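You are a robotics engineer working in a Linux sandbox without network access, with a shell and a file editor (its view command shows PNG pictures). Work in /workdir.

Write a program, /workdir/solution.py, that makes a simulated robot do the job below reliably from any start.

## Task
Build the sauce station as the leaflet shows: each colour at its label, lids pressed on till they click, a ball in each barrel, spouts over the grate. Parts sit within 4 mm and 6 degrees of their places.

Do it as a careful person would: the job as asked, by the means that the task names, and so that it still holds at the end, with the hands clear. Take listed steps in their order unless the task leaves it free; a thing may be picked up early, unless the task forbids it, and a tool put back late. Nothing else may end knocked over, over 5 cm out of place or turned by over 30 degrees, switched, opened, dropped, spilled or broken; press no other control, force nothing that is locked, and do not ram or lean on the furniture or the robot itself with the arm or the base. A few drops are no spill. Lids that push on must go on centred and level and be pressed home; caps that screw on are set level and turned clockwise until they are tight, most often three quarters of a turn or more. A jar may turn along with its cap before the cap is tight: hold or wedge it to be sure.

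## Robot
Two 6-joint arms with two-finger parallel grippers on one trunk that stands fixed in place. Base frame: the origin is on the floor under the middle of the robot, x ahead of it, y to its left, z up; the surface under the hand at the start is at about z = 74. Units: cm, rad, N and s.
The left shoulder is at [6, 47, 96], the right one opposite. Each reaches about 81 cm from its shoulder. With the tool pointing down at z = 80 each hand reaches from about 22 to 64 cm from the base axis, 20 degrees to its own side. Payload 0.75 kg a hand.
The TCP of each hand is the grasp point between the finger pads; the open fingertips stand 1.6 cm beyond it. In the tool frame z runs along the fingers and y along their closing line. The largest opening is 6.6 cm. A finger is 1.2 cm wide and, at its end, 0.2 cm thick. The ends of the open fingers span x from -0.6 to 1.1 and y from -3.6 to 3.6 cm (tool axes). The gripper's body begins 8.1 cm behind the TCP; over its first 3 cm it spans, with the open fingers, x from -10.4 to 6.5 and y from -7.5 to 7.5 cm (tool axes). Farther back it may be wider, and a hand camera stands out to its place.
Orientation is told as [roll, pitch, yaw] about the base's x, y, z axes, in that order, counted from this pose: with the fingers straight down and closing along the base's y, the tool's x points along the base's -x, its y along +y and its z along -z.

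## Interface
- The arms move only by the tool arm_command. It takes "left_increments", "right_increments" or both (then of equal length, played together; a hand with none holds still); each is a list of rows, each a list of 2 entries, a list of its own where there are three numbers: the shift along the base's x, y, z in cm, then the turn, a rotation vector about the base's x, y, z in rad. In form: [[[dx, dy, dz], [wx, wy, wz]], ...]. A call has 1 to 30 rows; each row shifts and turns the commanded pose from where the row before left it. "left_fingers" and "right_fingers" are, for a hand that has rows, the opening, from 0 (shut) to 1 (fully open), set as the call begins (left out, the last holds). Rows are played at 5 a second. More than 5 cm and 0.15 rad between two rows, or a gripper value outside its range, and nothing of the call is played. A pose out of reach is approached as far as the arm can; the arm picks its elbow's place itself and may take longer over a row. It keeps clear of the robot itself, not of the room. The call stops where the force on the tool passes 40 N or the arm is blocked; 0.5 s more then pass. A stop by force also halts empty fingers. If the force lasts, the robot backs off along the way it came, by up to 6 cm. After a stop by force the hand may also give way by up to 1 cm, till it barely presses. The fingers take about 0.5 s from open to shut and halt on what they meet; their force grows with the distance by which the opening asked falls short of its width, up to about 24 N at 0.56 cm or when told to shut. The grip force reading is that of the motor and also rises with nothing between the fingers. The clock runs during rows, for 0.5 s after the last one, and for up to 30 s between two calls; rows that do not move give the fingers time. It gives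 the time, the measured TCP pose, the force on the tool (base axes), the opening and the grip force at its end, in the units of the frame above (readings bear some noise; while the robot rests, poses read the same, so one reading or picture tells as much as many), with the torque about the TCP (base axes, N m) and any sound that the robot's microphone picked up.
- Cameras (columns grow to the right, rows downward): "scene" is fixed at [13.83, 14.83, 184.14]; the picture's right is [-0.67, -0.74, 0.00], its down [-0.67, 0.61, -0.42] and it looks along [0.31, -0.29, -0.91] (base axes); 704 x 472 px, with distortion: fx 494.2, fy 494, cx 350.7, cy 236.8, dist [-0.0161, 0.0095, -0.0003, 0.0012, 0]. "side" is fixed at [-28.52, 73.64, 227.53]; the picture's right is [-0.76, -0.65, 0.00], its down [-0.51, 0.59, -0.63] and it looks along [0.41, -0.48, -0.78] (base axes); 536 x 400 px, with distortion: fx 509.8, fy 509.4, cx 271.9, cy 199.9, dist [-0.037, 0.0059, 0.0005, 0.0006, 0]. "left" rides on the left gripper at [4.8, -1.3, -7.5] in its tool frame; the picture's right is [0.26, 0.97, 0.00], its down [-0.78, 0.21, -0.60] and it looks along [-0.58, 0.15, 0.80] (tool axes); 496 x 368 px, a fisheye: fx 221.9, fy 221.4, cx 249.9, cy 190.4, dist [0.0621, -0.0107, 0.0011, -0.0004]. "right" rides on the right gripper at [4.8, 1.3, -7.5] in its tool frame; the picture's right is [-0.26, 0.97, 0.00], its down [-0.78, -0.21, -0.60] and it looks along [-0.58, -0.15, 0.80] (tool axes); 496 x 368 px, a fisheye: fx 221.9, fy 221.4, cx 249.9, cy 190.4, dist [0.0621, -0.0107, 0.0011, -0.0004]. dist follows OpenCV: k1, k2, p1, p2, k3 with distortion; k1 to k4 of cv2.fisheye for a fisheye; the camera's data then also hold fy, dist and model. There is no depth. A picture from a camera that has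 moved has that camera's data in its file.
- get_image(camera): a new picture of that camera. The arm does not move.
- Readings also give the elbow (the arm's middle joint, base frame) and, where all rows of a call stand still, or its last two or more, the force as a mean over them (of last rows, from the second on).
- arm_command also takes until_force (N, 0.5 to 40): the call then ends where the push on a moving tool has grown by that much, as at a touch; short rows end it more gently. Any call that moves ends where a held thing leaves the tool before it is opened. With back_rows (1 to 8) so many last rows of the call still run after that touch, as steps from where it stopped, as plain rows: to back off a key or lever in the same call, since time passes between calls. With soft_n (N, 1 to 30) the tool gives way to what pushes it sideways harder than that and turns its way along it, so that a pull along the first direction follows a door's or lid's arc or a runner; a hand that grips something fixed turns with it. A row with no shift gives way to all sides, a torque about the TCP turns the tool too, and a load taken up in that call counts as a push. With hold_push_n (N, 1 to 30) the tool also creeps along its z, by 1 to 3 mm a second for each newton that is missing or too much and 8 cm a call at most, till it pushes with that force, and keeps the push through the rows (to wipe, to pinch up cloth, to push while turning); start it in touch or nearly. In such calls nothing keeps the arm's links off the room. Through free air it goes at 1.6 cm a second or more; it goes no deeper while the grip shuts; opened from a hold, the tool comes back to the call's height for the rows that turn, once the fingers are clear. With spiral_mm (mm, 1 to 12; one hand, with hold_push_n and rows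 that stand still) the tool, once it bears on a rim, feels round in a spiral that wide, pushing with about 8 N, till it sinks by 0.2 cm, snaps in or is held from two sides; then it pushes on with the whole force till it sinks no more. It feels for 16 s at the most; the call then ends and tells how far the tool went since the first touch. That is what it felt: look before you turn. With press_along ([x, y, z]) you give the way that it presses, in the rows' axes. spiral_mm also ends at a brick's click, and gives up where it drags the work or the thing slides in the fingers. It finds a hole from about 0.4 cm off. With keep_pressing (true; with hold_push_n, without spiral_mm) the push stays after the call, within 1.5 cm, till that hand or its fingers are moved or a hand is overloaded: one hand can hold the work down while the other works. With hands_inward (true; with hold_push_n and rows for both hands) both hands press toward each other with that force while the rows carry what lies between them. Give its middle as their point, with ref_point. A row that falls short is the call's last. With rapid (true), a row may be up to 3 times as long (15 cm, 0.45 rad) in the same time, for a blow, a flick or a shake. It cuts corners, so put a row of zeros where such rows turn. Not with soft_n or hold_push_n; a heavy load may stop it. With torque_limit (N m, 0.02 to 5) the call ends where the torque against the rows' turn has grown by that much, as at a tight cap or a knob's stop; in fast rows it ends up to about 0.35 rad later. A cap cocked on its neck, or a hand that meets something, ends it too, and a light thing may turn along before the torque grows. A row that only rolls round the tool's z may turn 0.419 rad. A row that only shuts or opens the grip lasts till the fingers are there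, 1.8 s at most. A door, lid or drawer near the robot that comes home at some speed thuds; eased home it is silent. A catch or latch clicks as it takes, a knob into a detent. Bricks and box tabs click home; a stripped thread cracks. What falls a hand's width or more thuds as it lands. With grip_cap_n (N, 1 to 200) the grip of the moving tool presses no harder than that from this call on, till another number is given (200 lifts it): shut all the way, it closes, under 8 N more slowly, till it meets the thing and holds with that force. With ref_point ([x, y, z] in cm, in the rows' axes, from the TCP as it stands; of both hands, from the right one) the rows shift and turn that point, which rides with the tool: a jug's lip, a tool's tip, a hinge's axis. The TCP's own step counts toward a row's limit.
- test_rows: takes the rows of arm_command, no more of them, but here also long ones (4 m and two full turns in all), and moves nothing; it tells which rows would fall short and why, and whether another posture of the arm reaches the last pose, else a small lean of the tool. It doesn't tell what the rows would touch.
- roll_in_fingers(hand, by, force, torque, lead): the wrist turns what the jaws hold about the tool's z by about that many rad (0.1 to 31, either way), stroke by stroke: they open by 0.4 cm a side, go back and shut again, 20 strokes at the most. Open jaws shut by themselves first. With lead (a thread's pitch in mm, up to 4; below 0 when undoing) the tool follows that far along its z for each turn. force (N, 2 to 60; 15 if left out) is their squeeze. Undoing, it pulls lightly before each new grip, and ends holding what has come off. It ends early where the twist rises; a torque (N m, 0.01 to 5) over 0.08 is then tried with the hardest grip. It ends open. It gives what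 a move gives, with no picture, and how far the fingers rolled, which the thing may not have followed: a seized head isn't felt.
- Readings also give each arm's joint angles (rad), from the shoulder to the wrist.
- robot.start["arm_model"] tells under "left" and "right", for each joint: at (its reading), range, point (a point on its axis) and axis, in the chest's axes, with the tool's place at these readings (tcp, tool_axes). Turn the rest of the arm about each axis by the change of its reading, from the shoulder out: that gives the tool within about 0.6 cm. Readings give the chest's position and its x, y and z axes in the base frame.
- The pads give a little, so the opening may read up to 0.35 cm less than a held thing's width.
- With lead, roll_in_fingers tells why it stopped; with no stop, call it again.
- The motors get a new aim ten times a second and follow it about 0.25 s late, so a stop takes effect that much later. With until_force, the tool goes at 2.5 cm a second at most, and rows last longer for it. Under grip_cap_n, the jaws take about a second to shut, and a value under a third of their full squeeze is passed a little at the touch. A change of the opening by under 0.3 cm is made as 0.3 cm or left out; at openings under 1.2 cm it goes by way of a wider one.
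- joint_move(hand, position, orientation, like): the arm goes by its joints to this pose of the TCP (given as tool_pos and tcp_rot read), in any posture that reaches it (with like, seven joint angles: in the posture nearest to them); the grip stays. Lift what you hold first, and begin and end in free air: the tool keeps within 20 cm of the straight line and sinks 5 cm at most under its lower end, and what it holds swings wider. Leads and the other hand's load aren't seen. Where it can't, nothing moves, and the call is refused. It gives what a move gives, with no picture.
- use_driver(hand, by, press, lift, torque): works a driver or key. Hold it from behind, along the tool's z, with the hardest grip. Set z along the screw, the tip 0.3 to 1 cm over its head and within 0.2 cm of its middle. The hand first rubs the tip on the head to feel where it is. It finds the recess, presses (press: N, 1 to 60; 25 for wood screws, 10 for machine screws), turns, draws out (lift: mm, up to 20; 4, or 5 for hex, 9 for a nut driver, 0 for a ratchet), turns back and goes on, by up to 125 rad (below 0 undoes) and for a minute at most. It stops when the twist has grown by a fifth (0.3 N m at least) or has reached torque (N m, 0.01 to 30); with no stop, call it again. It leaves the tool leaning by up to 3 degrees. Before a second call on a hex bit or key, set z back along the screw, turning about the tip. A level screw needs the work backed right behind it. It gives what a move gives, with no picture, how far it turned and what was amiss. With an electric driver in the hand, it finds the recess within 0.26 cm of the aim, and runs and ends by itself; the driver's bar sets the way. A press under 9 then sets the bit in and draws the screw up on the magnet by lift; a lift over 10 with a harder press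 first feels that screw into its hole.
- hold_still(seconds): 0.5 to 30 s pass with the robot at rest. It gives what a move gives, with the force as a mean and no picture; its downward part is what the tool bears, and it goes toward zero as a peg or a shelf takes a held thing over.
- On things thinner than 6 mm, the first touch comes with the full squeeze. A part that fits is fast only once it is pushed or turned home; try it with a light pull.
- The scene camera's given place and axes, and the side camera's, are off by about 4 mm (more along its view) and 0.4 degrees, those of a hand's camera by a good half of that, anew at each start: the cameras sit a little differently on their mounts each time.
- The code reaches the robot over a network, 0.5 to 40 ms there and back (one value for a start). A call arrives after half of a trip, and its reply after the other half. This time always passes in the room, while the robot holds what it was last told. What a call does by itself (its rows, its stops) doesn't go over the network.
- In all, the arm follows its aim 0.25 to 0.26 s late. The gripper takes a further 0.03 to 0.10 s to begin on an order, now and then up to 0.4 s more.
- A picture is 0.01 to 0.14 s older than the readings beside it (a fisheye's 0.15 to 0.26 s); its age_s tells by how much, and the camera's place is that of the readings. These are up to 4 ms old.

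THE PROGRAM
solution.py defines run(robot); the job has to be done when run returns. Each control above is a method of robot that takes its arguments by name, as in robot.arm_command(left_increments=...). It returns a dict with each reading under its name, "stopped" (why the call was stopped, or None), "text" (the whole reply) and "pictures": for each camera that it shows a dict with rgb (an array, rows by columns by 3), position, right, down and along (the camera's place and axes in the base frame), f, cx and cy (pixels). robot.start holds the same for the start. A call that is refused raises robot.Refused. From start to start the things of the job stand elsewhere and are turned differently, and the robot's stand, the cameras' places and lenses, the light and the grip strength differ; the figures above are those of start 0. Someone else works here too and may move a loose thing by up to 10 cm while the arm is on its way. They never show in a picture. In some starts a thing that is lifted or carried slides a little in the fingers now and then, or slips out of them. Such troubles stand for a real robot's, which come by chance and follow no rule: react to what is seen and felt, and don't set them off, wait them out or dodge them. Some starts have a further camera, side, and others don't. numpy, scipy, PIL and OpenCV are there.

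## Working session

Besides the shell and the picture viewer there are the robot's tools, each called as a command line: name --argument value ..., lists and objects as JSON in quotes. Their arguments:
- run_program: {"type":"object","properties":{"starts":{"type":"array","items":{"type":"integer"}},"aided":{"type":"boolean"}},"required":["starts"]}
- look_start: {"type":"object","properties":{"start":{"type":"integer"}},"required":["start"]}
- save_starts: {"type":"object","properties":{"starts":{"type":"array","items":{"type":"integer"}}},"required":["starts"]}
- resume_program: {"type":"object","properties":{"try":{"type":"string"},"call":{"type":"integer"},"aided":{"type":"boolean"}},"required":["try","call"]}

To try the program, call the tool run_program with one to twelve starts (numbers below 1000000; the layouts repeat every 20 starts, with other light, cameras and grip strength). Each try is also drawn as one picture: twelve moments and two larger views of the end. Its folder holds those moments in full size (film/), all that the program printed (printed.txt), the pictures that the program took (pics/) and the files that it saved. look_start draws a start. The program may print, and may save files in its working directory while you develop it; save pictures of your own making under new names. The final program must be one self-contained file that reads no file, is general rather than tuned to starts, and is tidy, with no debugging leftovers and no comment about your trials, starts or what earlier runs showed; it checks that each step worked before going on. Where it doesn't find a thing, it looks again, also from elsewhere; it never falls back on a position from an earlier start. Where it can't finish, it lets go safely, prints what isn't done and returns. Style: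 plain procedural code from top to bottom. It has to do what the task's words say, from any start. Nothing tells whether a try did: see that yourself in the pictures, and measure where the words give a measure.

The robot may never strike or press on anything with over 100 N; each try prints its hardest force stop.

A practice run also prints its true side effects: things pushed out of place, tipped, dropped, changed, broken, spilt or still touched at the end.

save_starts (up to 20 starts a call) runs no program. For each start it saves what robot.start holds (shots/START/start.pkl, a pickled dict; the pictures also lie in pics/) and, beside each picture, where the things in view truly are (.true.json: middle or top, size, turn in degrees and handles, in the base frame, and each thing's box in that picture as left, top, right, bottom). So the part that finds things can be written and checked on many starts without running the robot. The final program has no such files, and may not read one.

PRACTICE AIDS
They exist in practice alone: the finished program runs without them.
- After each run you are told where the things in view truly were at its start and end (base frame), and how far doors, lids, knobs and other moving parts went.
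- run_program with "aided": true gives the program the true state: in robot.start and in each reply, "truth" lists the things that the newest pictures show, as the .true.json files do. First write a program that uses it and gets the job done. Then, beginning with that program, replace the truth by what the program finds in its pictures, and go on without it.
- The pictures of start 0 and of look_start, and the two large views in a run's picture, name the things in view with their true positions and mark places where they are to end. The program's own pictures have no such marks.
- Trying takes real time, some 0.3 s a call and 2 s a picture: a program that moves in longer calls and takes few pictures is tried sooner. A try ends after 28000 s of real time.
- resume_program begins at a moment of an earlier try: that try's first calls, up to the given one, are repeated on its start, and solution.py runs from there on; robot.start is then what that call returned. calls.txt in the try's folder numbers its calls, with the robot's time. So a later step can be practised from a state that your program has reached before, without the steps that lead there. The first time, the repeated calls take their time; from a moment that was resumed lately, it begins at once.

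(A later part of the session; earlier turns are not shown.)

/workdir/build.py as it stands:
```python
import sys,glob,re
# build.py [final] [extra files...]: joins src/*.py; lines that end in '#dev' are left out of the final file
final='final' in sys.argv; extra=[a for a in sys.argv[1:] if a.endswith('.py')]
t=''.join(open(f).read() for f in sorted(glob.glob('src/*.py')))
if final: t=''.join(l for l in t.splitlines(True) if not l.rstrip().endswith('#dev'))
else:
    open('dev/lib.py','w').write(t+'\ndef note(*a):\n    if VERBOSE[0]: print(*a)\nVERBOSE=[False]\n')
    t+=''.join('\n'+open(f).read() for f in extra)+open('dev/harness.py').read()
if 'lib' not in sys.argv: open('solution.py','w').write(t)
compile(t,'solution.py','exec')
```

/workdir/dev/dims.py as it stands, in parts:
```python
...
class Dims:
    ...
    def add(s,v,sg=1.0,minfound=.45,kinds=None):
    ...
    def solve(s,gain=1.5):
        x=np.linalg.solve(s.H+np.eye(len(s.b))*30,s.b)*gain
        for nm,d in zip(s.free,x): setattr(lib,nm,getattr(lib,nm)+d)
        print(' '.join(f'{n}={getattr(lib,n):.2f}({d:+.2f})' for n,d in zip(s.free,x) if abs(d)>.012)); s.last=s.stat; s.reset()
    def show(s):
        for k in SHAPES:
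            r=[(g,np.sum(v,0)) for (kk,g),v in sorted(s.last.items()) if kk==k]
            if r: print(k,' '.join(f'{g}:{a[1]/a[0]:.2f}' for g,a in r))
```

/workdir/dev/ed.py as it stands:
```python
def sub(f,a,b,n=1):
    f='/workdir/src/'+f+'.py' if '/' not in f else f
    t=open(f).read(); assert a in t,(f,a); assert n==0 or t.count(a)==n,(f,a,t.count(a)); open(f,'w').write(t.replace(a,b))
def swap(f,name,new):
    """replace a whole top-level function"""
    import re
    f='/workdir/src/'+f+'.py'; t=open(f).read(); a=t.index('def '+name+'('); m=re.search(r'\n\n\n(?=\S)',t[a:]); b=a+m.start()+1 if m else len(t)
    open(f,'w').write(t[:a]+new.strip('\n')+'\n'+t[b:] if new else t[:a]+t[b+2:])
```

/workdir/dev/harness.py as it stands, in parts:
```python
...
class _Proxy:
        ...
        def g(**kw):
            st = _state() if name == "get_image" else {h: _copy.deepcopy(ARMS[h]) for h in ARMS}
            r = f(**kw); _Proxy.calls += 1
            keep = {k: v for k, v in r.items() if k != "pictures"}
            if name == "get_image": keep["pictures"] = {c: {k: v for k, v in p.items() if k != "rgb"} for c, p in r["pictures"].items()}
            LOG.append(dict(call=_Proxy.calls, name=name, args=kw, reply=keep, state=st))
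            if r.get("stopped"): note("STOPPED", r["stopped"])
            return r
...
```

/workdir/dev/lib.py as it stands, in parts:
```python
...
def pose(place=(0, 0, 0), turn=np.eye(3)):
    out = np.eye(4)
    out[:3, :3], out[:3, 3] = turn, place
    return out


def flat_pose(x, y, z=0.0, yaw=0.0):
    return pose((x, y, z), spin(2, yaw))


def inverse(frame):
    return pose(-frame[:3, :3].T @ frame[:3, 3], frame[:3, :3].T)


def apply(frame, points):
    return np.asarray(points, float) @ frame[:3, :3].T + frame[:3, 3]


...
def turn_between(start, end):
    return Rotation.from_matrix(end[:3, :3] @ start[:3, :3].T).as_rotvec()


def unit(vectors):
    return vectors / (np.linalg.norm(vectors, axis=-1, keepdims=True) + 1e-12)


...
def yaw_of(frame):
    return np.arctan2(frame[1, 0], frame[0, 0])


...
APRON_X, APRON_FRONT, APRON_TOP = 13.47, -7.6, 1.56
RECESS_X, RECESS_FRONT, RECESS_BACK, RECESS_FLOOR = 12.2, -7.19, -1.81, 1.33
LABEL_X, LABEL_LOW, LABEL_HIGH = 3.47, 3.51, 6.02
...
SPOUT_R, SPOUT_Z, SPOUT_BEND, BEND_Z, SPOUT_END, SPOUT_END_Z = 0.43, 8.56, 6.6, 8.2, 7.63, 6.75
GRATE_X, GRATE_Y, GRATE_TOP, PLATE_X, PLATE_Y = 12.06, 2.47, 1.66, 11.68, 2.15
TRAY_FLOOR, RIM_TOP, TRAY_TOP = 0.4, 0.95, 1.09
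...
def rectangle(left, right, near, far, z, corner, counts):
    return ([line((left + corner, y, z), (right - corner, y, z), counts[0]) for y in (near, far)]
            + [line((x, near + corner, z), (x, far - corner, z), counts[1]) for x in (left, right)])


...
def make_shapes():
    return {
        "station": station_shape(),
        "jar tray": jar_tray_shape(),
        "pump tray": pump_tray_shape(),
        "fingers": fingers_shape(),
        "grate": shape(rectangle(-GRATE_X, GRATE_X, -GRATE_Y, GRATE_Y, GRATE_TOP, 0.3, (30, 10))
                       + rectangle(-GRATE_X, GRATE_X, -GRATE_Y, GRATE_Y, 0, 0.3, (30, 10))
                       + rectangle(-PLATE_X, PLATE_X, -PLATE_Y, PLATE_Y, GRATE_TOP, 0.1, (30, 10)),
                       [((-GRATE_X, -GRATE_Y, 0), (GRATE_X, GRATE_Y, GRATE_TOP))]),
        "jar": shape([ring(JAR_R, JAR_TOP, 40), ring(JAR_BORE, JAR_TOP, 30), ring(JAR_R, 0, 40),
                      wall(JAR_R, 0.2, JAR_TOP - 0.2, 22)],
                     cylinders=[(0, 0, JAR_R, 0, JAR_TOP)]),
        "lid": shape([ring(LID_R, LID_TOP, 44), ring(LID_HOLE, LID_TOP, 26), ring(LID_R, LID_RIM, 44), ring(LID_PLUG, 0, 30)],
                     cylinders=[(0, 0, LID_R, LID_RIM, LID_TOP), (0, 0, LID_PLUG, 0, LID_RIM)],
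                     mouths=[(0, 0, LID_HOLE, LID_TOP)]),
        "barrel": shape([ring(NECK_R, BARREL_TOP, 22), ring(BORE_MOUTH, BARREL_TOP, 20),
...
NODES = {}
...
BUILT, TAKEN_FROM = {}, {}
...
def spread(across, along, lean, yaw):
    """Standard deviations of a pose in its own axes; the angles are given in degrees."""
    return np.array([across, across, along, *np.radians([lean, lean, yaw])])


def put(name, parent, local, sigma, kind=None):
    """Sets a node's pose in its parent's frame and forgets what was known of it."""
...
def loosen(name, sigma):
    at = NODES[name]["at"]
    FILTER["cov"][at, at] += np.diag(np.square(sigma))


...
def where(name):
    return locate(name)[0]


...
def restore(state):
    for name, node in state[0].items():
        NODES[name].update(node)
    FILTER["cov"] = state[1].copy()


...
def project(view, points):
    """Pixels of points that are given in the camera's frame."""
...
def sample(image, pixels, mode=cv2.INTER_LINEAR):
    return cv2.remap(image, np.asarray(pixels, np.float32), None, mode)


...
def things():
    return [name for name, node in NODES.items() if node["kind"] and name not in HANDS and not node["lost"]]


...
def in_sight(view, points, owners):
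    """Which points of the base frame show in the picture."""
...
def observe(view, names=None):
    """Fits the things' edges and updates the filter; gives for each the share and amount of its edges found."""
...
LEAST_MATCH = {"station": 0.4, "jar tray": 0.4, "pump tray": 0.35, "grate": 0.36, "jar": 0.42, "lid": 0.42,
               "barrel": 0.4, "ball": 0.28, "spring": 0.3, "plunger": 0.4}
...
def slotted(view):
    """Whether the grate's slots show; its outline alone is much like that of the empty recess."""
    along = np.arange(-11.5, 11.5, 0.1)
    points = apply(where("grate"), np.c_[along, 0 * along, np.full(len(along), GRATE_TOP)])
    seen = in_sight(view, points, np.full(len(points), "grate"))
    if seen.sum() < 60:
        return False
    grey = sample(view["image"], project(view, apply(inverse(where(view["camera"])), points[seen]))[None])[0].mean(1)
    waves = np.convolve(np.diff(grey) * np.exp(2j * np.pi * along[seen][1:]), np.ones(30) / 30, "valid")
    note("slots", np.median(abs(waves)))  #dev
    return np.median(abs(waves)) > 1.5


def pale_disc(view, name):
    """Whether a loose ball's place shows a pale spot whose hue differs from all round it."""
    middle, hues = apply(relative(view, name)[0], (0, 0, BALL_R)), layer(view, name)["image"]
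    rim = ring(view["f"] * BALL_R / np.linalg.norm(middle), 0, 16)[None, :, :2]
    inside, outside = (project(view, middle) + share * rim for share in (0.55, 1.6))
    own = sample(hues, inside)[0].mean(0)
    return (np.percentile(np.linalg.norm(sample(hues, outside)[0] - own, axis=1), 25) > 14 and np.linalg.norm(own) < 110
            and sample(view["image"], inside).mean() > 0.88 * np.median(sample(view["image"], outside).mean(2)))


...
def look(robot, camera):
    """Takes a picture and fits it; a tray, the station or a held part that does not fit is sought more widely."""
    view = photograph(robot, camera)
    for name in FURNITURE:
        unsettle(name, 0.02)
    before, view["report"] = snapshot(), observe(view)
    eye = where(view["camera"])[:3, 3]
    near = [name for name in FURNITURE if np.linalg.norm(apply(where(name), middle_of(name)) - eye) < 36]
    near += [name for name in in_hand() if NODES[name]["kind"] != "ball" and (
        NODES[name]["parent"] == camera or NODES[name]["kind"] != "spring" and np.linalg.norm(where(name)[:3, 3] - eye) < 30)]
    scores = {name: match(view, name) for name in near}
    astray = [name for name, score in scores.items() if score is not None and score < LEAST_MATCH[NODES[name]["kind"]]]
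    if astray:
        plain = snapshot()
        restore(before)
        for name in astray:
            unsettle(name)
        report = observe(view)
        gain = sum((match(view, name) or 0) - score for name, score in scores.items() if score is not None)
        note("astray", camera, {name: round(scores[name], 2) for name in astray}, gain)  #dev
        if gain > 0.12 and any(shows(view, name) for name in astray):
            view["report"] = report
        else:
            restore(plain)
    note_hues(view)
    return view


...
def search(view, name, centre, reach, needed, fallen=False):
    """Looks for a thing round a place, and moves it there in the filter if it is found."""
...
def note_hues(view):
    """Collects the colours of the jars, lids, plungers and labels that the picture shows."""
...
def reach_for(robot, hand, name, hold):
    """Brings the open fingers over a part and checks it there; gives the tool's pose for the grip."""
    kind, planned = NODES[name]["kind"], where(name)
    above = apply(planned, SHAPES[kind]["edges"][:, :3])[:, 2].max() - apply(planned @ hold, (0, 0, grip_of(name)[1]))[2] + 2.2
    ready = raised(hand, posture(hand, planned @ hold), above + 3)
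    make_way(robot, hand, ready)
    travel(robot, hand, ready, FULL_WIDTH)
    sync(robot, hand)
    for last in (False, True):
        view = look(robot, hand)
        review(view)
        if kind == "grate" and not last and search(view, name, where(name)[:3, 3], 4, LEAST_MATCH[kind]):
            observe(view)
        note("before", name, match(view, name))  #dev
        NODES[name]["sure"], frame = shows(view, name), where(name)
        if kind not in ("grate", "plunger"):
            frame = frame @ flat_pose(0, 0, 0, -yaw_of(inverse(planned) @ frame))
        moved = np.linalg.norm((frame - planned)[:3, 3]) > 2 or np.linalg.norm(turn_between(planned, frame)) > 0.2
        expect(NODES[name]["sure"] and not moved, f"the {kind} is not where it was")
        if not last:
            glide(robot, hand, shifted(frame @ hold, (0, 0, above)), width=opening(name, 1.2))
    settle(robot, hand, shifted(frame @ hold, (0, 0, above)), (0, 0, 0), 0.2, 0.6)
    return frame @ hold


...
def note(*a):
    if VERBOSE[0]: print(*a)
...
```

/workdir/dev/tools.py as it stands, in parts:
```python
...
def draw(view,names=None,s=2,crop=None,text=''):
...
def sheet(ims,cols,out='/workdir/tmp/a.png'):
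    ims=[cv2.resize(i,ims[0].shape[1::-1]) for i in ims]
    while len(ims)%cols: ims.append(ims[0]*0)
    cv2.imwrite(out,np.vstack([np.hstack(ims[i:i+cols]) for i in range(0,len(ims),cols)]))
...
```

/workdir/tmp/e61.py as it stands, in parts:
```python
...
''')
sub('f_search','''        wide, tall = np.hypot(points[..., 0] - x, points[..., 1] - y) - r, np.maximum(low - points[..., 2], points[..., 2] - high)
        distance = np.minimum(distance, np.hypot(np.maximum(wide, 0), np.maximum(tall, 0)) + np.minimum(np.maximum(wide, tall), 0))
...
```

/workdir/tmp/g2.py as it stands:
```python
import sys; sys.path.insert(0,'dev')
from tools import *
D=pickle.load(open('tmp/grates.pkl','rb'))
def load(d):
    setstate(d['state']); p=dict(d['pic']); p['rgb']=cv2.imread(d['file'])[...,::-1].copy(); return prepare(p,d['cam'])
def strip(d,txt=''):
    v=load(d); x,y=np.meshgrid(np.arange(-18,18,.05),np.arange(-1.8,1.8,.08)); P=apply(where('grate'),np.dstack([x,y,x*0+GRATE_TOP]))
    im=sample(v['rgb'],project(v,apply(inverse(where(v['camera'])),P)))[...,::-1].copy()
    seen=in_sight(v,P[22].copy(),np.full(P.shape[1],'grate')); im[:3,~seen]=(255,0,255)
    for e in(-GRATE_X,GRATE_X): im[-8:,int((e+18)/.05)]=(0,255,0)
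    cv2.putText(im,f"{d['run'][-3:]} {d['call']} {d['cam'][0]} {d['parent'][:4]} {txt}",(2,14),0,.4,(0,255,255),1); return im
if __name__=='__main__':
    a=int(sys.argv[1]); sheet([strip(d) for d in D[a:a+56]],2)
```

```bash
cd /workdir && cat > tmp/g6.py <<'EOF'
import sys; sys.path.insert(0,'dev'); sys.path.insert(0,'tmp')
from g2 import *
sheet([strip(D[i],f"m{D[i]['m']:.2f}") for i in list(range(14,30))+[238,239,240,241,242,298,299,300,301,302,35,42,283,312]],2)
EOF
./py tmp/g6.py; ls -d runs/*162; grep -v " drag \|slots" runs/022_start162/notes.txt | grep -i "grate" | cut -c1-150 | head -30
```

```text
runs/022_start162
[209] plan grate right 12.03 10.05
[212] search grate right camera [0.66 0.66 0.64 0.62] [ 47.8  -48.21  74.33]
[212] before grate 0.64
[212] MISHAP grate the grate is not where it was
[214] plan grate right 13.22 15.05
[217] search grate right camera [0.66 0.65 0.65 0.65] [ 45.8  -48.14  74.32]
[217] before grate 0.63
[219] before grate 0.64
[226] grip grate 4.95
[228] lifted grate 0.77 4.95
[228] place grate 1 3.82 180.
[248] inspect grate left 0.7
[249] inspect grate right 0.61
[249] placed grate [-0.04 -0.05 -0.16] 0.32 179.79
```

View /workdir/tmp/a.png

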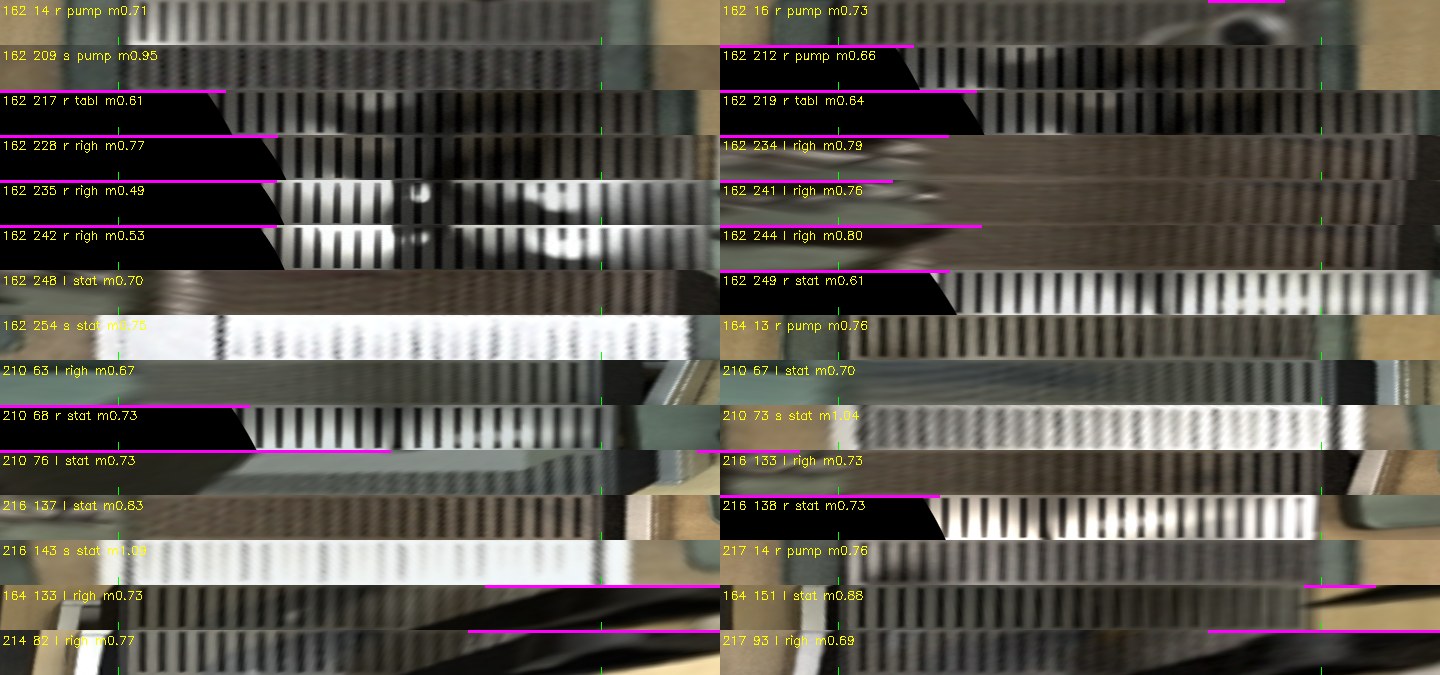

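```bash
cd /workdir && grep -v " drag \|slots" runs/023_start210/notes.txt | sed -n 1,400p | awk -F'[][]' '$2>=40 && $2<=74' | cut -c1-170; cat > tmp/g7.py <<'EOF'
import sys; sys.path.insert(0,'dev'); sys.path.insert(0,'tmp')
from g2 import *
ims=[]
for i in (238,239,240,241,300,301):
    d=D[i]; v=load(d); r=inverse(where('station'))@where('grate'); print(d['run'],d['call'],r[:3,3],np.degrees(turn_between(np.eye(4),r@flat_pose(0,0,0,np.pi*(r[0,0]<0)))))
    s=2 if d['cam']!='scene' else 5
    ims.append(draw(v,['grate','station'],s,(where('grate')[:3,3],330),f"{d['run'][-3:]} {d['call']}"))
sheet(ims,3)
EOF
./py tmp/g7.py
```

```text
[40] plan grate right 12.66 5.05
[43] search grate right camera [0.73 0.68 0.65 0.62] [ 42.75 -45.41  74.41]
[43] before grate 0.73
[45] before grate 0.76
[46] down [-0.03 -0.03  0.2 ]
[46] at grip [ 0.05 -0.02 -0.2 ]
[47] grip grate 4.93
[49] lifted grate 0.79 4.93
[49] place grate 1 3.95 180.
[56] align [-0.18 -0.31  1.06] [0.72 0.31 0.31] [0.72, 0.67] [0.61, 0.71]
[61] align [ 0.05  0.01 -0.27] [ 0.04 -0.17  0.23] [0.63, 0.62] [0.62, 0.68]
[63] lowered 0.23 [ 0.09  0.17 -0.09] 16.25
[67] inspect grate left 0.71
[68] inspect grate right 0.73
[68] placed grate [-0.11 -0.38  0.16] 1.01 -179.94
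[73] plan jar 1 left 3.57 35.
023_start210 63 [-0.13 -4.49  2.12] [16.23  0.57 -0.01]
023_start210 67 [ 0.1  -4.68  1.59] [-0.29  1.07  0.18]
023_start210 68 [ 0.37 -4.65  1.5 ] [-0.7   0.74  0.06]
023_start210 73 [ 0.37 -4.65  1.5 ] [-0.78  0.75  0.07]
023_start216 138 [ 0.08 -4.69  1.35] [-0.48 -0.41 -0.33]
023_start216 143 [ 0.08 -4.68  1.35] [-0.45 -0.38 -0.34]
```

View /workdir/tmp/a.png

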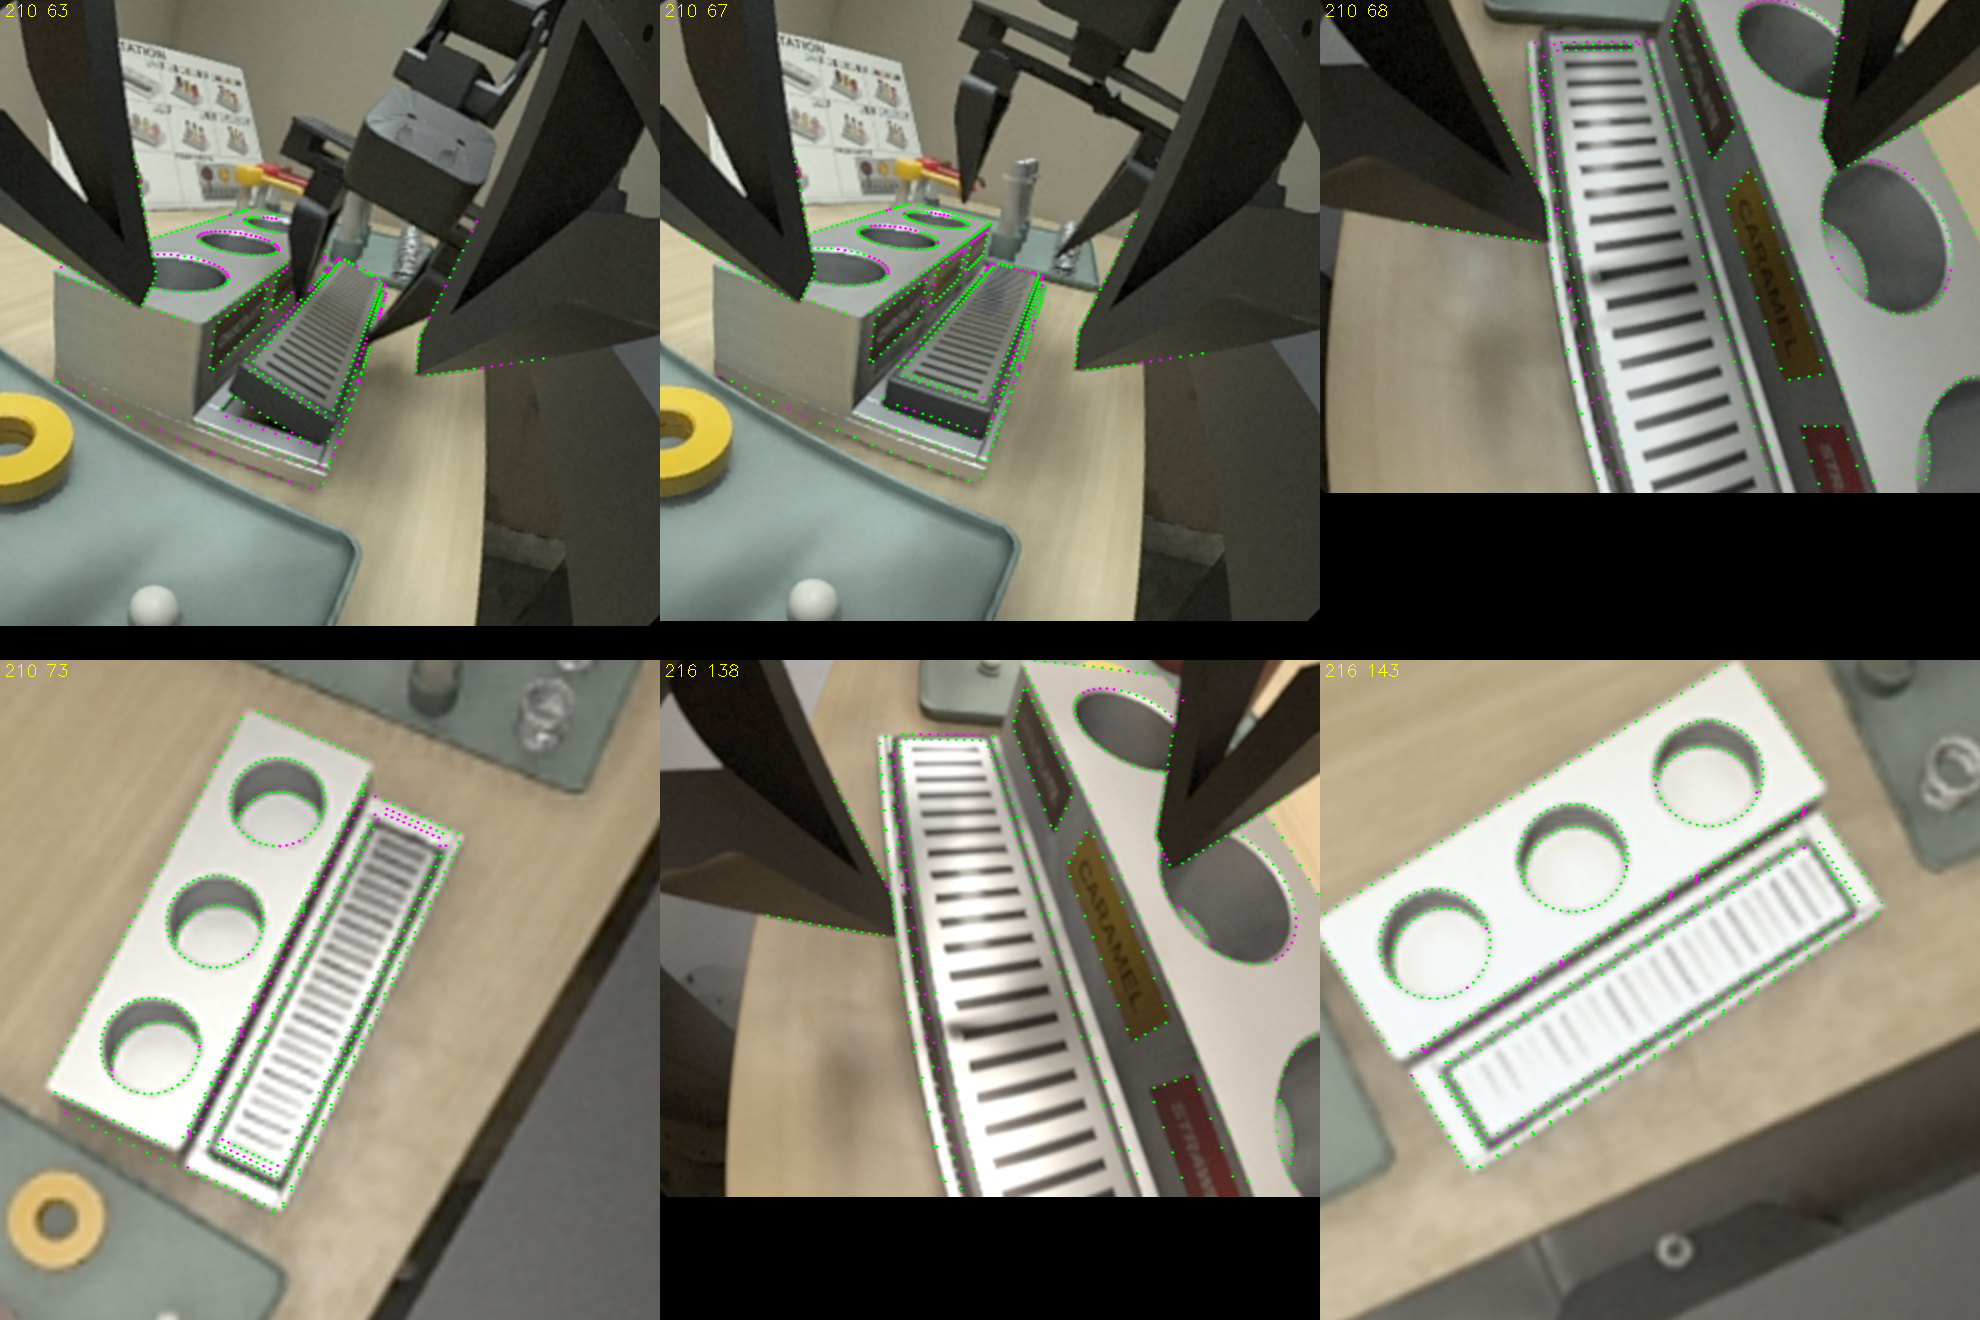

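```bash
cd /workdir && cat > dev/vgrate.py <<'EOF'
from tools import *
# true pose of the grate in the station's frame, last time both were listed (aided runs)
for d in sorted(sum((glob.glob('/workdir/runs/'+a+'*/log.pkl') for a in sys.argv[1:]),[])):
    L=pickle.load(open(d,'rb')); st=None; last=None
    for e in L['log']:
        if e['name']!='get_image': continue
        tt=e['reply'].get('truth',[]); s=[t for t in tt if 'station' in t['name']]; g=[t for t in tt if 'grate' in t['name']]
        if s and g: last=(s[0],g[0],e['call'])
    if last:
        st,t,c=last; p=apply(inverse(flat_pose(*st['centre'][:2],74,np.radians(st['yaw']))),t['centre'])
        print(d.split('/')[-2],c,p,t['tilt'],(t['yaw']-st['yaw']+90)%180-90,end=' | ')
EOF
./py dev/vgrate.py 00 01 02
```

```text
Traceback (most recent call last):
  File "/workdir/dev/vgrate.py", line 5, in <module>
    for e in L['log']:
             ~^^^^^^^
TypeError: list indices must be integers or slices, not str
```

```bash
cd /workdir && ./py dev/vgrate.py 008 009 01 02
```

```text
013_start102 845 [-0.02 -4.4   2.1 ] 0 0.0 | 018_start147 827 [ 0.12 -4.7   2.1 ] 0 0.0 | 020_start161 800 [-0.75 -4.67  2.4 ] 1 0.0 | 021_start174 813 [ 0.08 -4.73  2.1 ] 0 0.0 | 021_start177 749 [-0.22 -4.7   2.1 ] 0 0.0 | 021_start178 921 [-0.12 -4.64  2.1 ] 0 0.0 | 022_start160 829 [-0.08 -4.6   2.1 ] 0 0.0 | 022_start167 887 [-0.03 -4.64  2.1 ] 0 0.0 | 022_start173 845 [-0.01 -4.73  2.1 ] 0 0.0 | 022_start175 765 [-0.08 -4.62  2.1 ] 0 0.0 | 
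```

```bash
cd /workdir && cat > tmp/g8.py <<'EOF'
import sys; sys.path.insert(0,'dev'); sys.path.insert(0,'tmp')
from g2 import *
def slot_shift(view, thr=0.3, minpx=5, toll=.15, full=False):
    along = np.arange(-22, 22, 0.1)
    points = apply(where("grate"), [[(x, y, GRATE_TOP) for x in along] for y in (-1.9, 1.9, -1, -0.5, 0, 0.5, 1)])
    pixels = project(view, apply(inverse(where(view["camera"])), points))
    scale = abs((np.gradient(pixels[4], along, axis=0) * unit(pixels[1] - pixels[0])[:, ::-1]) @ (1, -1))
    seen = in_sight(view, np.vstack(points[:2]), np.full(2 * len(along), "grate")).reshape(2, -1).all(0) & (scale > minpx)
    seen = np.convolve(seen, np.ones(11), "same") > 10
    grey = np.log(sample(view["image"], pixels).mean(2) + 1)
    ripple, beside = (np.convolve(np.gradient(rows.mean(0)) * np.exp(2j * np.pi * along), np.ones(10), "same") for rows in (grey[2:], grey[:2]))
    depth = seen * (abs(ripple) - abs(beside))
    near = seen & (scale > 12) & (depth > 0.3)
    if near.sum() < 40: return None
    phase = (unit(ripple[:,None]).ravel() * scale ** 2)[near].sum()
    shifts = np.angle(phase / 1j) / (2 * np.pi) + np.arange(-10, 11)
    votes = seen * (np.clip(depth / np.median(depth[near]) / thr, 0, 2) - 1) / 10
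    sc = (abs(along - shifts[:, None]) < 11.5) @ votes - toll * abs(shifts)
    return shifts[sc.argmax()], np.diff(np.sort(sc)[-2:])[0], near.sum(), abs(phase)/(scale[near]**2).sum()
if __name__=='__main__':
    R=[]
    for i,d in enumerate(D):
        v=load(d); p=NODES['grate']['pose'].copy(); row=[]
        for s in(0,-9,-5,-2,-1,1,2,5,9):
            NODES['grate']['pose']=p@pose((-s,0,0)); row.append(slot_shift(v))
        R.append(row)
    for cam in('right','left','scene'):
        I=[i for i,d in enumerate(D) if d['cam']==cam and d['m']>.36]; J=[i for i in I if R[i][0]]
        print(cam,len(I),len(J))
        if not J: continue
        print('  shift at 0',np.percentile([R[i][0][0] for i in J],(0,2,10,50,90,98,100)),'margin',np.percentile([R[i][0][1] for i in J],(0,2,10,50)),'coh',np.percentile([R[i][0][3] for i in J],(0,2,10,50)))
        for k,s in enumerate((-9,-5,-2,-1,1,2,5,9),1):
            K=[i for i in J if R[i][k]]; print('  ',s,len(K),'right',np.mean([abs(R[i][k][0]-s-R[i][0][0])<.2 for i in K]).round(2),'margin',np.percentile([R[i][k][1] for i in K],(5,25,50)))
        print('  large',[(i,D[i]['run'][-3:],D[i]['call'],D[i]['parent'][:4],np.round(R[i][0],2).tolist()) for i in J if abs(R[i][0][0])>.25])
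        for par in('pump tray','table','right','station'):
            x=[R[i][0][0] for i in J if D[i]['parent']==par and abs(R[i][0][0])<1]
            if x: print('  ',par,len(x),np.mean(x).round(3),np.std(x).round(3))
EOF
./py tmp/g8.py
```

```text
right 194 146
  shift at 0 [-0.86 -0.15 -0.09  0.05  0.26  4.04  4.91] margin [0.02 0.06 0.26 0.79] coh [0.82 0.89 0.94 0.99]
   -9 146 right 0.95 margin [0.12 0.52 0.64]
   -5 146 right 0.99 margin [0.16 0.52 0.64]
   -2 146 right 1.0 margin [0.19 0.51 0.64]
   -1 146 right 1.0 margin [0.19 0.52 0.65]
   1 146 right 0.95 margin [0.04 0.28 0.55]
   2 146 right 0.95 margin [0.04 0.27 0.54]
   5 146 right 0.95 margin [0.04 0.3  0.54]
   9 146 right 0.9 margin [0.04 0.31 0.54]
  large [(18, '162', 217, 'tabl', [2.96, 0.48, 138.0, 0.98]), (19, '162', 219, 'tabl', [3.95, 0.02, 139.0, 0.99]), (20, '162', 228, 'righ', [3.89, 0.19, 130.0, 0.99]), (22, '162', 235, 'righ', [4.86, 0.2, 128.0, 0.94]), (24, '162', 242, 'righ', [4.89, 0.15, 129.0, 0.94]), (27, '162', 249, 'stat', [4.91, 0.19, 118.0, 0.99]), (76, '168', 70, 'righ', [0.3, 0.71, 107.0, 1.0]), (78, '168', 77, 'righ', [0.31, 0.83, 107.0, 1.0]), (233, '210', 49, 'righ', [0.35, 0.62, 109.0, 1.0]), (235, '210', 56, 'righ', [0.3, 0.55, 109.0, 0.95]), (237, '210', 61, 'righ', [0.48, 0.86, 109.0, 0.99]), (240, '210', 68, 'stat', [0.9, 0.77, 100.0, 0.98]), (293, '216', 118, 'righ', [0.29, 0.09, 100.0, 1.0]), (295, '216', 125, 'righ', [0.5, 0.21, 100.0, 0.99]), (297, '216', 131, 'righ', [0.45, 0.2, 100.0, 1.0]), (300, '216', 138, 'stat', [-0.86, 0.35, 89.0, 0.95])]
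   pump tray 22 -0.011 0.03
   table 23 0.07 0.028
   right 74 0.067 0.134
   station 21 -0.002 0.297
left 109 0
scene 57 0
```

```bash
cd /workdir && ./py - <<'EOF'
import json,glob,pickle
seen=set()
for f in glob.glob('shots/*/pics/*.true.json'):
    for t in json.load(open(f))['things']:
        if 'grate' in t['name'] or 'station' in t['name']:
            k=(t['name'],str(t.get('size')))
            if k not in seen: seen.add(k); print(f,t)
L=pickle.load(open('runs/022_start160/log.pkl','rb'))
for e in L['log']:
    g=[t for t in e['reply'].get('truth',[]) if 'grate' in t['name']]
    if g and e['name']=='get_image' and e['call']<100: print(e['call'],e['args'],g[0]['centre'],g[0].get('size'),g[0]['yaw'],g[0]['tilt'])
EOF
ls dev
```

```text
shots/3/pics/000_side.true.json {'name': 'sauce station', 'centre': [53.5, -4.0, 77.3], 'size': [27.0, 15.3, 6.6], 'yaw': 84.0, 'tilt': 0, 'foot_top_z': [74.0, 80.6], 'box': [184, 142, 272, 236]}
ba.py
ba2.py
base0.py
calls.py
cases.py
crop.py
dims.py
ed.py
ends.py
fit0.py
geo.py
harness.py
heard.py
kin.py
lib.py
mock.py
mont.py
moves.py
n.sh
see.py
slips.py
t9.py
tools.py
verify.py
vgrate.py
x_bore.py
x_drop.py
x_far.py
x_grate.py
x_noise.py
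x_relay.py
x_slide.py
x_survey.py
```

```bash
cd /workdir && ./py - <<'EOF'
import json,glob,pickle
for r in('022_start160','020_start161','022_start173'):
  L=pickle.load(open(f'runs/{r}/log.pkl','rb')); n=0
  for e in L['log']:
    g=[t for t in e['reply'].get('truth',[]) if 'grate' in t['name']]
    if g and e['name']=='get_image' and n<5: n+=1; print(r,e['call'],e['args'],g[0])
EOF
cat dev/dims.py | head -60
```

```text
022_start160 612 {'camera': 'scene'} {'name': 'drip grate', 'centre': [35.0, -6.1, 76.1], 'size': [24.0, 5.0, 1.8], 'yaw': 91.0, 'tilt': 0, 'foot_top_z': [75.2, 77.0]}
022_start160 615 {'camera': 'right'} {'name': 'drip grate', 'centre': [35.0, -6.1, 76.1], 'size': [24.0, 5.0, 1.8], 'yaw': 91.0, 'tilt': 0, 'foot_top_z': [75.2, 77.0]}
022_start160 617 {'camera': 'right'} {'name': 'drip grate', 'centre': [35.0, -6.1, 76.1], 'size': [24.0, 5.0, 1.8], 'yaw': 91.0, 'tilt': 0, 'foot_top_z': [75.2, 77.0]}
022_start160 621 {'camera': 'right'} {'name': 'drip grate', 'centre': [35.0, -6.1, 76.1], 'size': [24.0, 5.0, 1.8], 'yaw': 91.0, 'tilt': 0, 'foot_top_z': [75.2, 77.0]}
022_start160 623 {'camera': 'left'} {'name': 'drip grate', 'centre': [35.0, -6.1, 76.1], 'size': [24.0, 5.0, 1.8], 'yaw': 91.0, 'tilt': 0, 'foot_top_z': [75.2, 77.0]}
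020_start161 555 {'camera': 'scene'} {'name': 'drip grate', 'centre': [33.3, -2.4, 76.4], 'size': [24.0, 5.0, 1.8], 'yaw': 93.0, 'tilt': 1, 'foot_top_z': [75.2, 77.5]}
020_start161 559 {'camera': 'right'} {'name': 'drip grate', 'centre': [33.3, -2.4, 76.4], 'size': [24.0, 5.0, 1.8], 'yaw': 93.0, 'tilt': 1, 'foot_top_z': [75.2, 77.5]}
020_start161 561 {'camera': 'right'} {'name': 'drip grate', 'centre': [33.3, -2.4, 76.4], 'size': [24.0, 5.0, 1.8], 'yaw': 93.0, 'tilt': 1, 'foot_top_z': [75.2, 77.5]}
020_start161 567 {'camera': 'right'} {'name': 'drip grate', 'centre': [33.3, -2.4, 76.4], 'size': [24.0, 5.0, 1.8], 'yaw': 93.0, 'tilt': 1, 'foot_top_z': [75.2, 77.5]}
020_start161 569 {'camera': 'left'} {'name': 'drip grate', 'centre': [33.3, -2.4, 76.4], 'size': [24.0, 5.0, 1.8], 'yaw': 93.0, 'tilt': 1, 'foot_top_z': [75.2, 77.5]}
022_start173 564 {'camera': 'right'} {'name': 'drip grate', 'centre': [40.2, -13.7, 76.1], 'size': [24.0, 5.0, 1.8], 'yaw': -6.0, 'tilt': 0, 'foot_top_z': [75.2, 77.0]}
022_start173 567 {'camera': 'right'} {'name': 'drip grate', 'centre': [40.2, -13.7, 76.1], 'size': [24.0, 5.0, 1.8], 'yaw': -6.0, 'tilt': 0, 'foot_top_z': [75.2, 77.0]}
022_start173 568 {'camera': 'left'} {'name': 'drip grate', 'centre': [40.2, -13.7, 76.1], 'size': [24.0, 5.0, 1.8], 'yaw': -6.0, 'tilt': 0, 'foot_top_z': [75.2, 77.0]}
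022_start173 570 {'camera': 'right'} {'name': 'drip grate', 'centre': [40.2, -13.7, 76.1], 'size': [24.0, 5.0, 1.8], 'yaw': -6.0, 'tilt': 0, 'foot_top_z': [75.2, 77.0]}
022_start173 571 {'camera': 'left'} {'name': 'drip grate', 'centre': [40.2, -13.7, 76.1], 'size': [24.0, 5.0, 1.8], 'yaw': -6.0, 'tilt': 0, 'foot_top_z': [75.2, 77.0]}
from tools import *
import re
def allnames():
    out=[]
    for l in open('/workdir/src/b_shapes.py'):
        m=re.match(r'^([A-Z_, ]+) = [-0-9]',l)
        if m: out+=m.group(1).split(', ')
    return out
def write():
    t=open('/workdir/src/b_shapes.py').read().splitlines(True)
    for i,l in enumerate(t):
        m=re.match(r'^([A-Z_, ]+) = [-0-9]',l)
        if m: t[i]=m.group(1)+' = '+', '.join(str(round(float(getattr(lib,n)),2)) for n in m.group(1).split(', '))+'\n'
    open('/workdir/src/b_shapes.py','w').write(''.join(t))
class Dims:
    def __init__(s,free):
        s.free=free; s.near=11; s.reset()
    def reset(s):
        n=len(s.free); s.H=np.zeros((n,n)); s.b=np.zeros(n); s.var={}; s.stat={}; SHAPES.update(lib.make_shapes())
        for j,nm in enumerate(s.free):
            setattr(lib,nm,getattr(lib,nm)+1e-3); S=lib.make_shapes(); setattr(lib,nm,getattr(lib,nm)-1e-3)
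            for k in S:
                if abs(S[k]['edges']-SHAPES[k]['edges']).max()>1e-9: s.var.setdefault(k,[]).append((j,S[k]))
    def add(s,v,sg=1.0,minfound=.45,kinds=None):
        names=[n for n,(f,a) in v['report'].items() if f>minfound and n not in HANDS and (kinds is None or NODES[n]['kind'] in kinds)]
        if not names: return
        N=len(FILTER['cov']); n=len(s.free); H=np.zeros((N+n,N+n)); b=np.zeros(N+n)
        for nm,(P,T,G) in visible_edges(v,names).items():
            k=NODES[nm]['kind']; fr,link=relative(v,nm); eye=inverse(fr)[:3,3]; px,nr,w,rows=edge_rows(v,fr,P,T); o,wo=edge_offsets(v,px,nr,sg)
            A=outline(k,eye)[0]; idx=((A[None]-P[:,None])**2).sum(2).argmin(1); J=np.zeros((len(P),n)); base=SHAPES[k]
            for j,S in s.var.get(k,[]):
                SHAPES[k]=S; J[:,j]=((outline(k,eye)[0]-A)[idx]*rows[:,:3]).sum(1)*1e3
            SHAPES[k]=base; J=np.c_[rows@link,J]; sc=np.linalg.norm(rows[:,:3],axis=1); J[:,N:]*=(sc>s.near)[:,None]; w=w*np.where(sc>s.near,1,.1); W=w*wo/(1+(o/(1.5*sg))**2)**2/(.25+sg*sg)/3; H+=J.T@(W[:,None]*J); b+=J.T@(W*o)
            for g in np.unique(G): m=G==g; s.stat.setdefault((k,g),[]).append((w[m].sum(),(w*(wo>.1)*(abs(o)<1.1))[m].sum()))
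        C=FILTER['cov']*4; K=np.linalg.solve(np.eye(N)+C@H[:N,:N],C); s.H+=H[N:,N:]-H[N:,:N]@K@H[:N,N:]; s.b+=b[N:]-H[N:,:N]@K@b[:N]
    def solve(s,gain=1.5):
        x=np.linalg.solve(s.H+np.eye(len(s.b))*30,s.b)*gain
        for nm,d in zip(s.free,x): setattr(lib,nm,getattr(lib,nm)+d)
        print(' '.join(f'{n}={getattr(lib,n):.2f}({d:+.2f})' for n,d in zip(s.free,x) if abs(d)>.012)); s.last=s.stat; s.reset()
    def show(s):
        for k in SHAPES:
            r=[(g,np.sum(v,0)) for (kk,g),v in sorted(s.last.items()) if kk==k]
            if r: print(k,' '.join(f'{g}:{a[1]/a[0]:.2f}' for g,a in r))
```

```bash
cd /workdir && cat > tmp/e91.py <<'EOF'
import sys; sys.path.insert(0,'dev')
from ed import *
sub('b_shapes','RECESS_FLOOR = 12.2, -7.19, -1.81, 1.33','RECESS_FLOOR = 12.2, -7.19, -1.81, 1.2')
sub('b_shapes','GRATE_X, GRATE_Y, GRATE_TOP, PLATE_X, PLATE_Y = 12.06, 2.47, 1.66, 11.68, 2.15',
 'GRATE_X, GRATE_Y, GRATE_TOP, PLATE_X, PLATE_Y, PLATE_TOP, SLOT_PITCH = 12.0, 2.47, 1.66, 11.6, 2.12, 1.8, 0.985')
sub('b_shapes','rectangle(-PLATE_X, PLATE_X, -PLATE_Y, PLATE_Y, GRATE_TOP, 0.1, (30, 10))','rectangle(-PLATE_X, PLATE_X, -PLATE_Y, PLATE_Y, PLATE_TOP, 0.1, (30, 10))')
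sub('f_search','''    points = apply(where("grate"), np.c_[along, 0 * along, np.full(len(along), GRATE_TOP)])''','''    points = apply(where("grate"), np.c_[along, 0 * along, np.full(len(along), PLATE_TOP)])''')
sub('f_search','''def pale_disc(view, name):''','''def slot_shift(view):
    """How far along its length the grate is from where it is believed to be; None unless its slots show from near.

    The slots' phase gives the fraction of a pitch, and the ends of their row give the whole pitches."""
    along = np.arange(-22, 22, 0.1)
    lanes = [np.c_[SLOT_PITCH * along, 0 * along, 0 * along] + (0, y, PLATE_TOP) for y in (-1.9, 1.9, -1, -0.5, 0, 0.5, 1)]
    points = apply(where("grate"), lanes)
    pixels = project(view, apply(inverse(where(view["camera"])), points))
    scale = abs((np.gradient(pixels[4], along, axis=0) * unit(pixels[1] - pixels[0])[:, ::-1]) @ (1, -1))
    seen = in_sight(view, np.vstack(points[:2]), np.full(2 * len(along), "grate")).reshape(2, -1).all(0) & (scale > 4)
    seen, grey = np.convolve(seen, np.ones(11), "same") > 10, np.log(sample(view["image"], pixels).mean(2) + 1)
    ripple, beside = (np.convolve(np.gradient(lane.mean(0)) * np.exp(2j * np.pi * along), np.ones(10), "same")
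                      for lane in (grey[2:], grey[:2]))
    depth = abs(ripple) - abs(beside)
    clear = seen & (scale > 12) & (depth > 0.3)
    if clear.sum() < 40:
        return None
    shifts = np.angle((np.exp(1j * np.angle(ripple)) * scale ** 2)[clear].sum() / 1j) / (2 * np.pi) + np.arange(-10, 11)
    votes = seen * (np.clip(depth / np.median(depth[clear]) / 0.25, 0, 2) - 1)
    return SLOT_PITCH * shifts[((abs(along - shifts[:, None]) < 11.5) @ votes - 1.5 * abs(shifts)).argmax()]


def follow_slots(view):
    """Puts the grate where its slots say, as its outline fits almost as well when it is slid along itself."""
    for _ in range(3):
        shift = slot_shift(view) if "grate" in things() and ("grate", 1) not in BUILT else None
        if shift is None:
            return
        note("slot shift", view["camera"], shift)  #dev
        NODES["grate"]["pose"] = NODES["grate"]["pose"] @ pose((shift, 0, 0))
        if abs(shift) < 0.3:
            return
        loosen("grate", spread(0.1, 0.05, 0.5, 0.5) * min(abs(shift), 3) * (0, 1, 1, 1, 1, 1))
        view["report"].update(observe(view, ["grate"]))


def pale_disc(view, name):''')
sub('f_search','''            restore(plain)
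    note_hues(view)''','''            restore(plain)
    follow_slots(view)
    note_hues(view)''')
sub('i_job','''        if kind == "grate" and not last and search(view, name, where(name)[:3, 3], 4, LEAST_MATCH[kind]):
            observe(view)
''','')
EOF
./py tmp/e91.py && python build.py lib && cat > tmp/g9.py <<'EOF'
import sys; sys.path.insert(0,'dev'); sys.path.insert(0,'tmp')
from g2 import *
from dims import Dims
I=[d for d in D if d['cam']!='scene' and d['m']>.5 and d['dist']<27 and '162' not in d['run']]
print(len(I),sum(d['cam']=='left' for d in I))
def fit(d):
    v=load(d); n=NODES['grate']; BUILT.clear()
    if n['parent']=='station':
        p=n['pose']; put('grate','station',flat_pose(p[0,3],p[1,3],lib.RECESS_FLOOR,yaw_of(p)),spread(.12,.03,.1,1))
    elif n['parent']=='right': loosen('grate',spread(.05,.1,.5,.5))
    else: loosen('grate',spread(.1,.0,0,.5))
    s=lib.slot_shift(v)
    if s is not None and abs(s)<.7: n['pose']=n['pose']@pose((s,0,0))
    v['report']=observe(v); return v
if __name__=='__main__':
    dm=Dims(['GRATE_X','GRATE_Y','GRATE_TOP','PLATE_X','PLATE_Y'])
    for it in range(3):
        res={}
        for d in I[it%2::2]:
            v=fit(d); dm.add(v,kinds=('grate','station','pump tray')); s=lib.slot_shift(v)
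            if s is not None: res.setdefault(d['parent'][:2],[]).append(s)
        print({k:(np.median(x).round(2),np.std(x).round(2)) for k,x in res.items()}); dm.solve(1.2)
    dm.show()
EOF
time ./py tmp/g9.py
```

```text
145 5
{'pu': (np.float64(0.02), np.float64(0.01)), 'ri': (np.float64(0.01), np.float64(0.03)), 'st': (np.float64(0.1), np.float64(0.26)), 'ta': (np.float64(0.05), np.float64(0.02))}
GRATE_X=12.09(+0.09) GRATE_Y=2.49(+0.02) GRATE_TOP=1.61(-0.05) PLATE_X=11.57(-0.03)
{'ta': (np.float64(0.04), np.float64(0.02)), 'ri': (np.float64(0.01), np.float64(0.02)), 'st': (np.float64(0.09), np.float64(0.26)), 'pu': (np.float64(0.03), np.float64(0.04))}
GRATE_X=12.12(+0.02) PLATE_X=11.54(-0.03)
{'pu': (np.float64(0.03), np.float64(0.03)), 'ri': (np.float64(0.0), np.float64(0.02)), 'st': (np.float64(0.1), np.float64(0.3)), 'ta': (np.float64(0.05), np.float64(0.02))}
GRATE_X=12.14(+0.03)
station 0:0.96 1:0.97 2:0.83 3:0.77 4:0.75 5:0.91 6:0.89 7:0.85 8:0.83 9:0.89 10:0.50 11:1.00 12:1.00 14:0.58 15:0.92 17:0.53 18:0.93 19:1.00 21:1.00 22:1.00 23:1.00 24:0.95 25:0.90 26:0.99 27:0.92 28:0.86 29:0.97 30:0.88 31:0.92 32:1.00
pump tray 0:0.84 1:0.96 2:0.86 3:0.95 4:0.86 5:0.96 6:0.92 7:0.51 8:0.58 9:0.75 10:0.69 11:0.97 12:1.00 13:0.48 14:0.65 15:1.00 16:0.73 17:0.91 18:1.00 19:0.72 20:0.97 21:1.00
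grate 0:0.74 1:0.85 2:0.63 3:0.96 5:0.68 8:1.00 9:0.99 10:0.94 11:0.97
real	0m56.707s
user	1m45.255s
sys	0m0.447s
```

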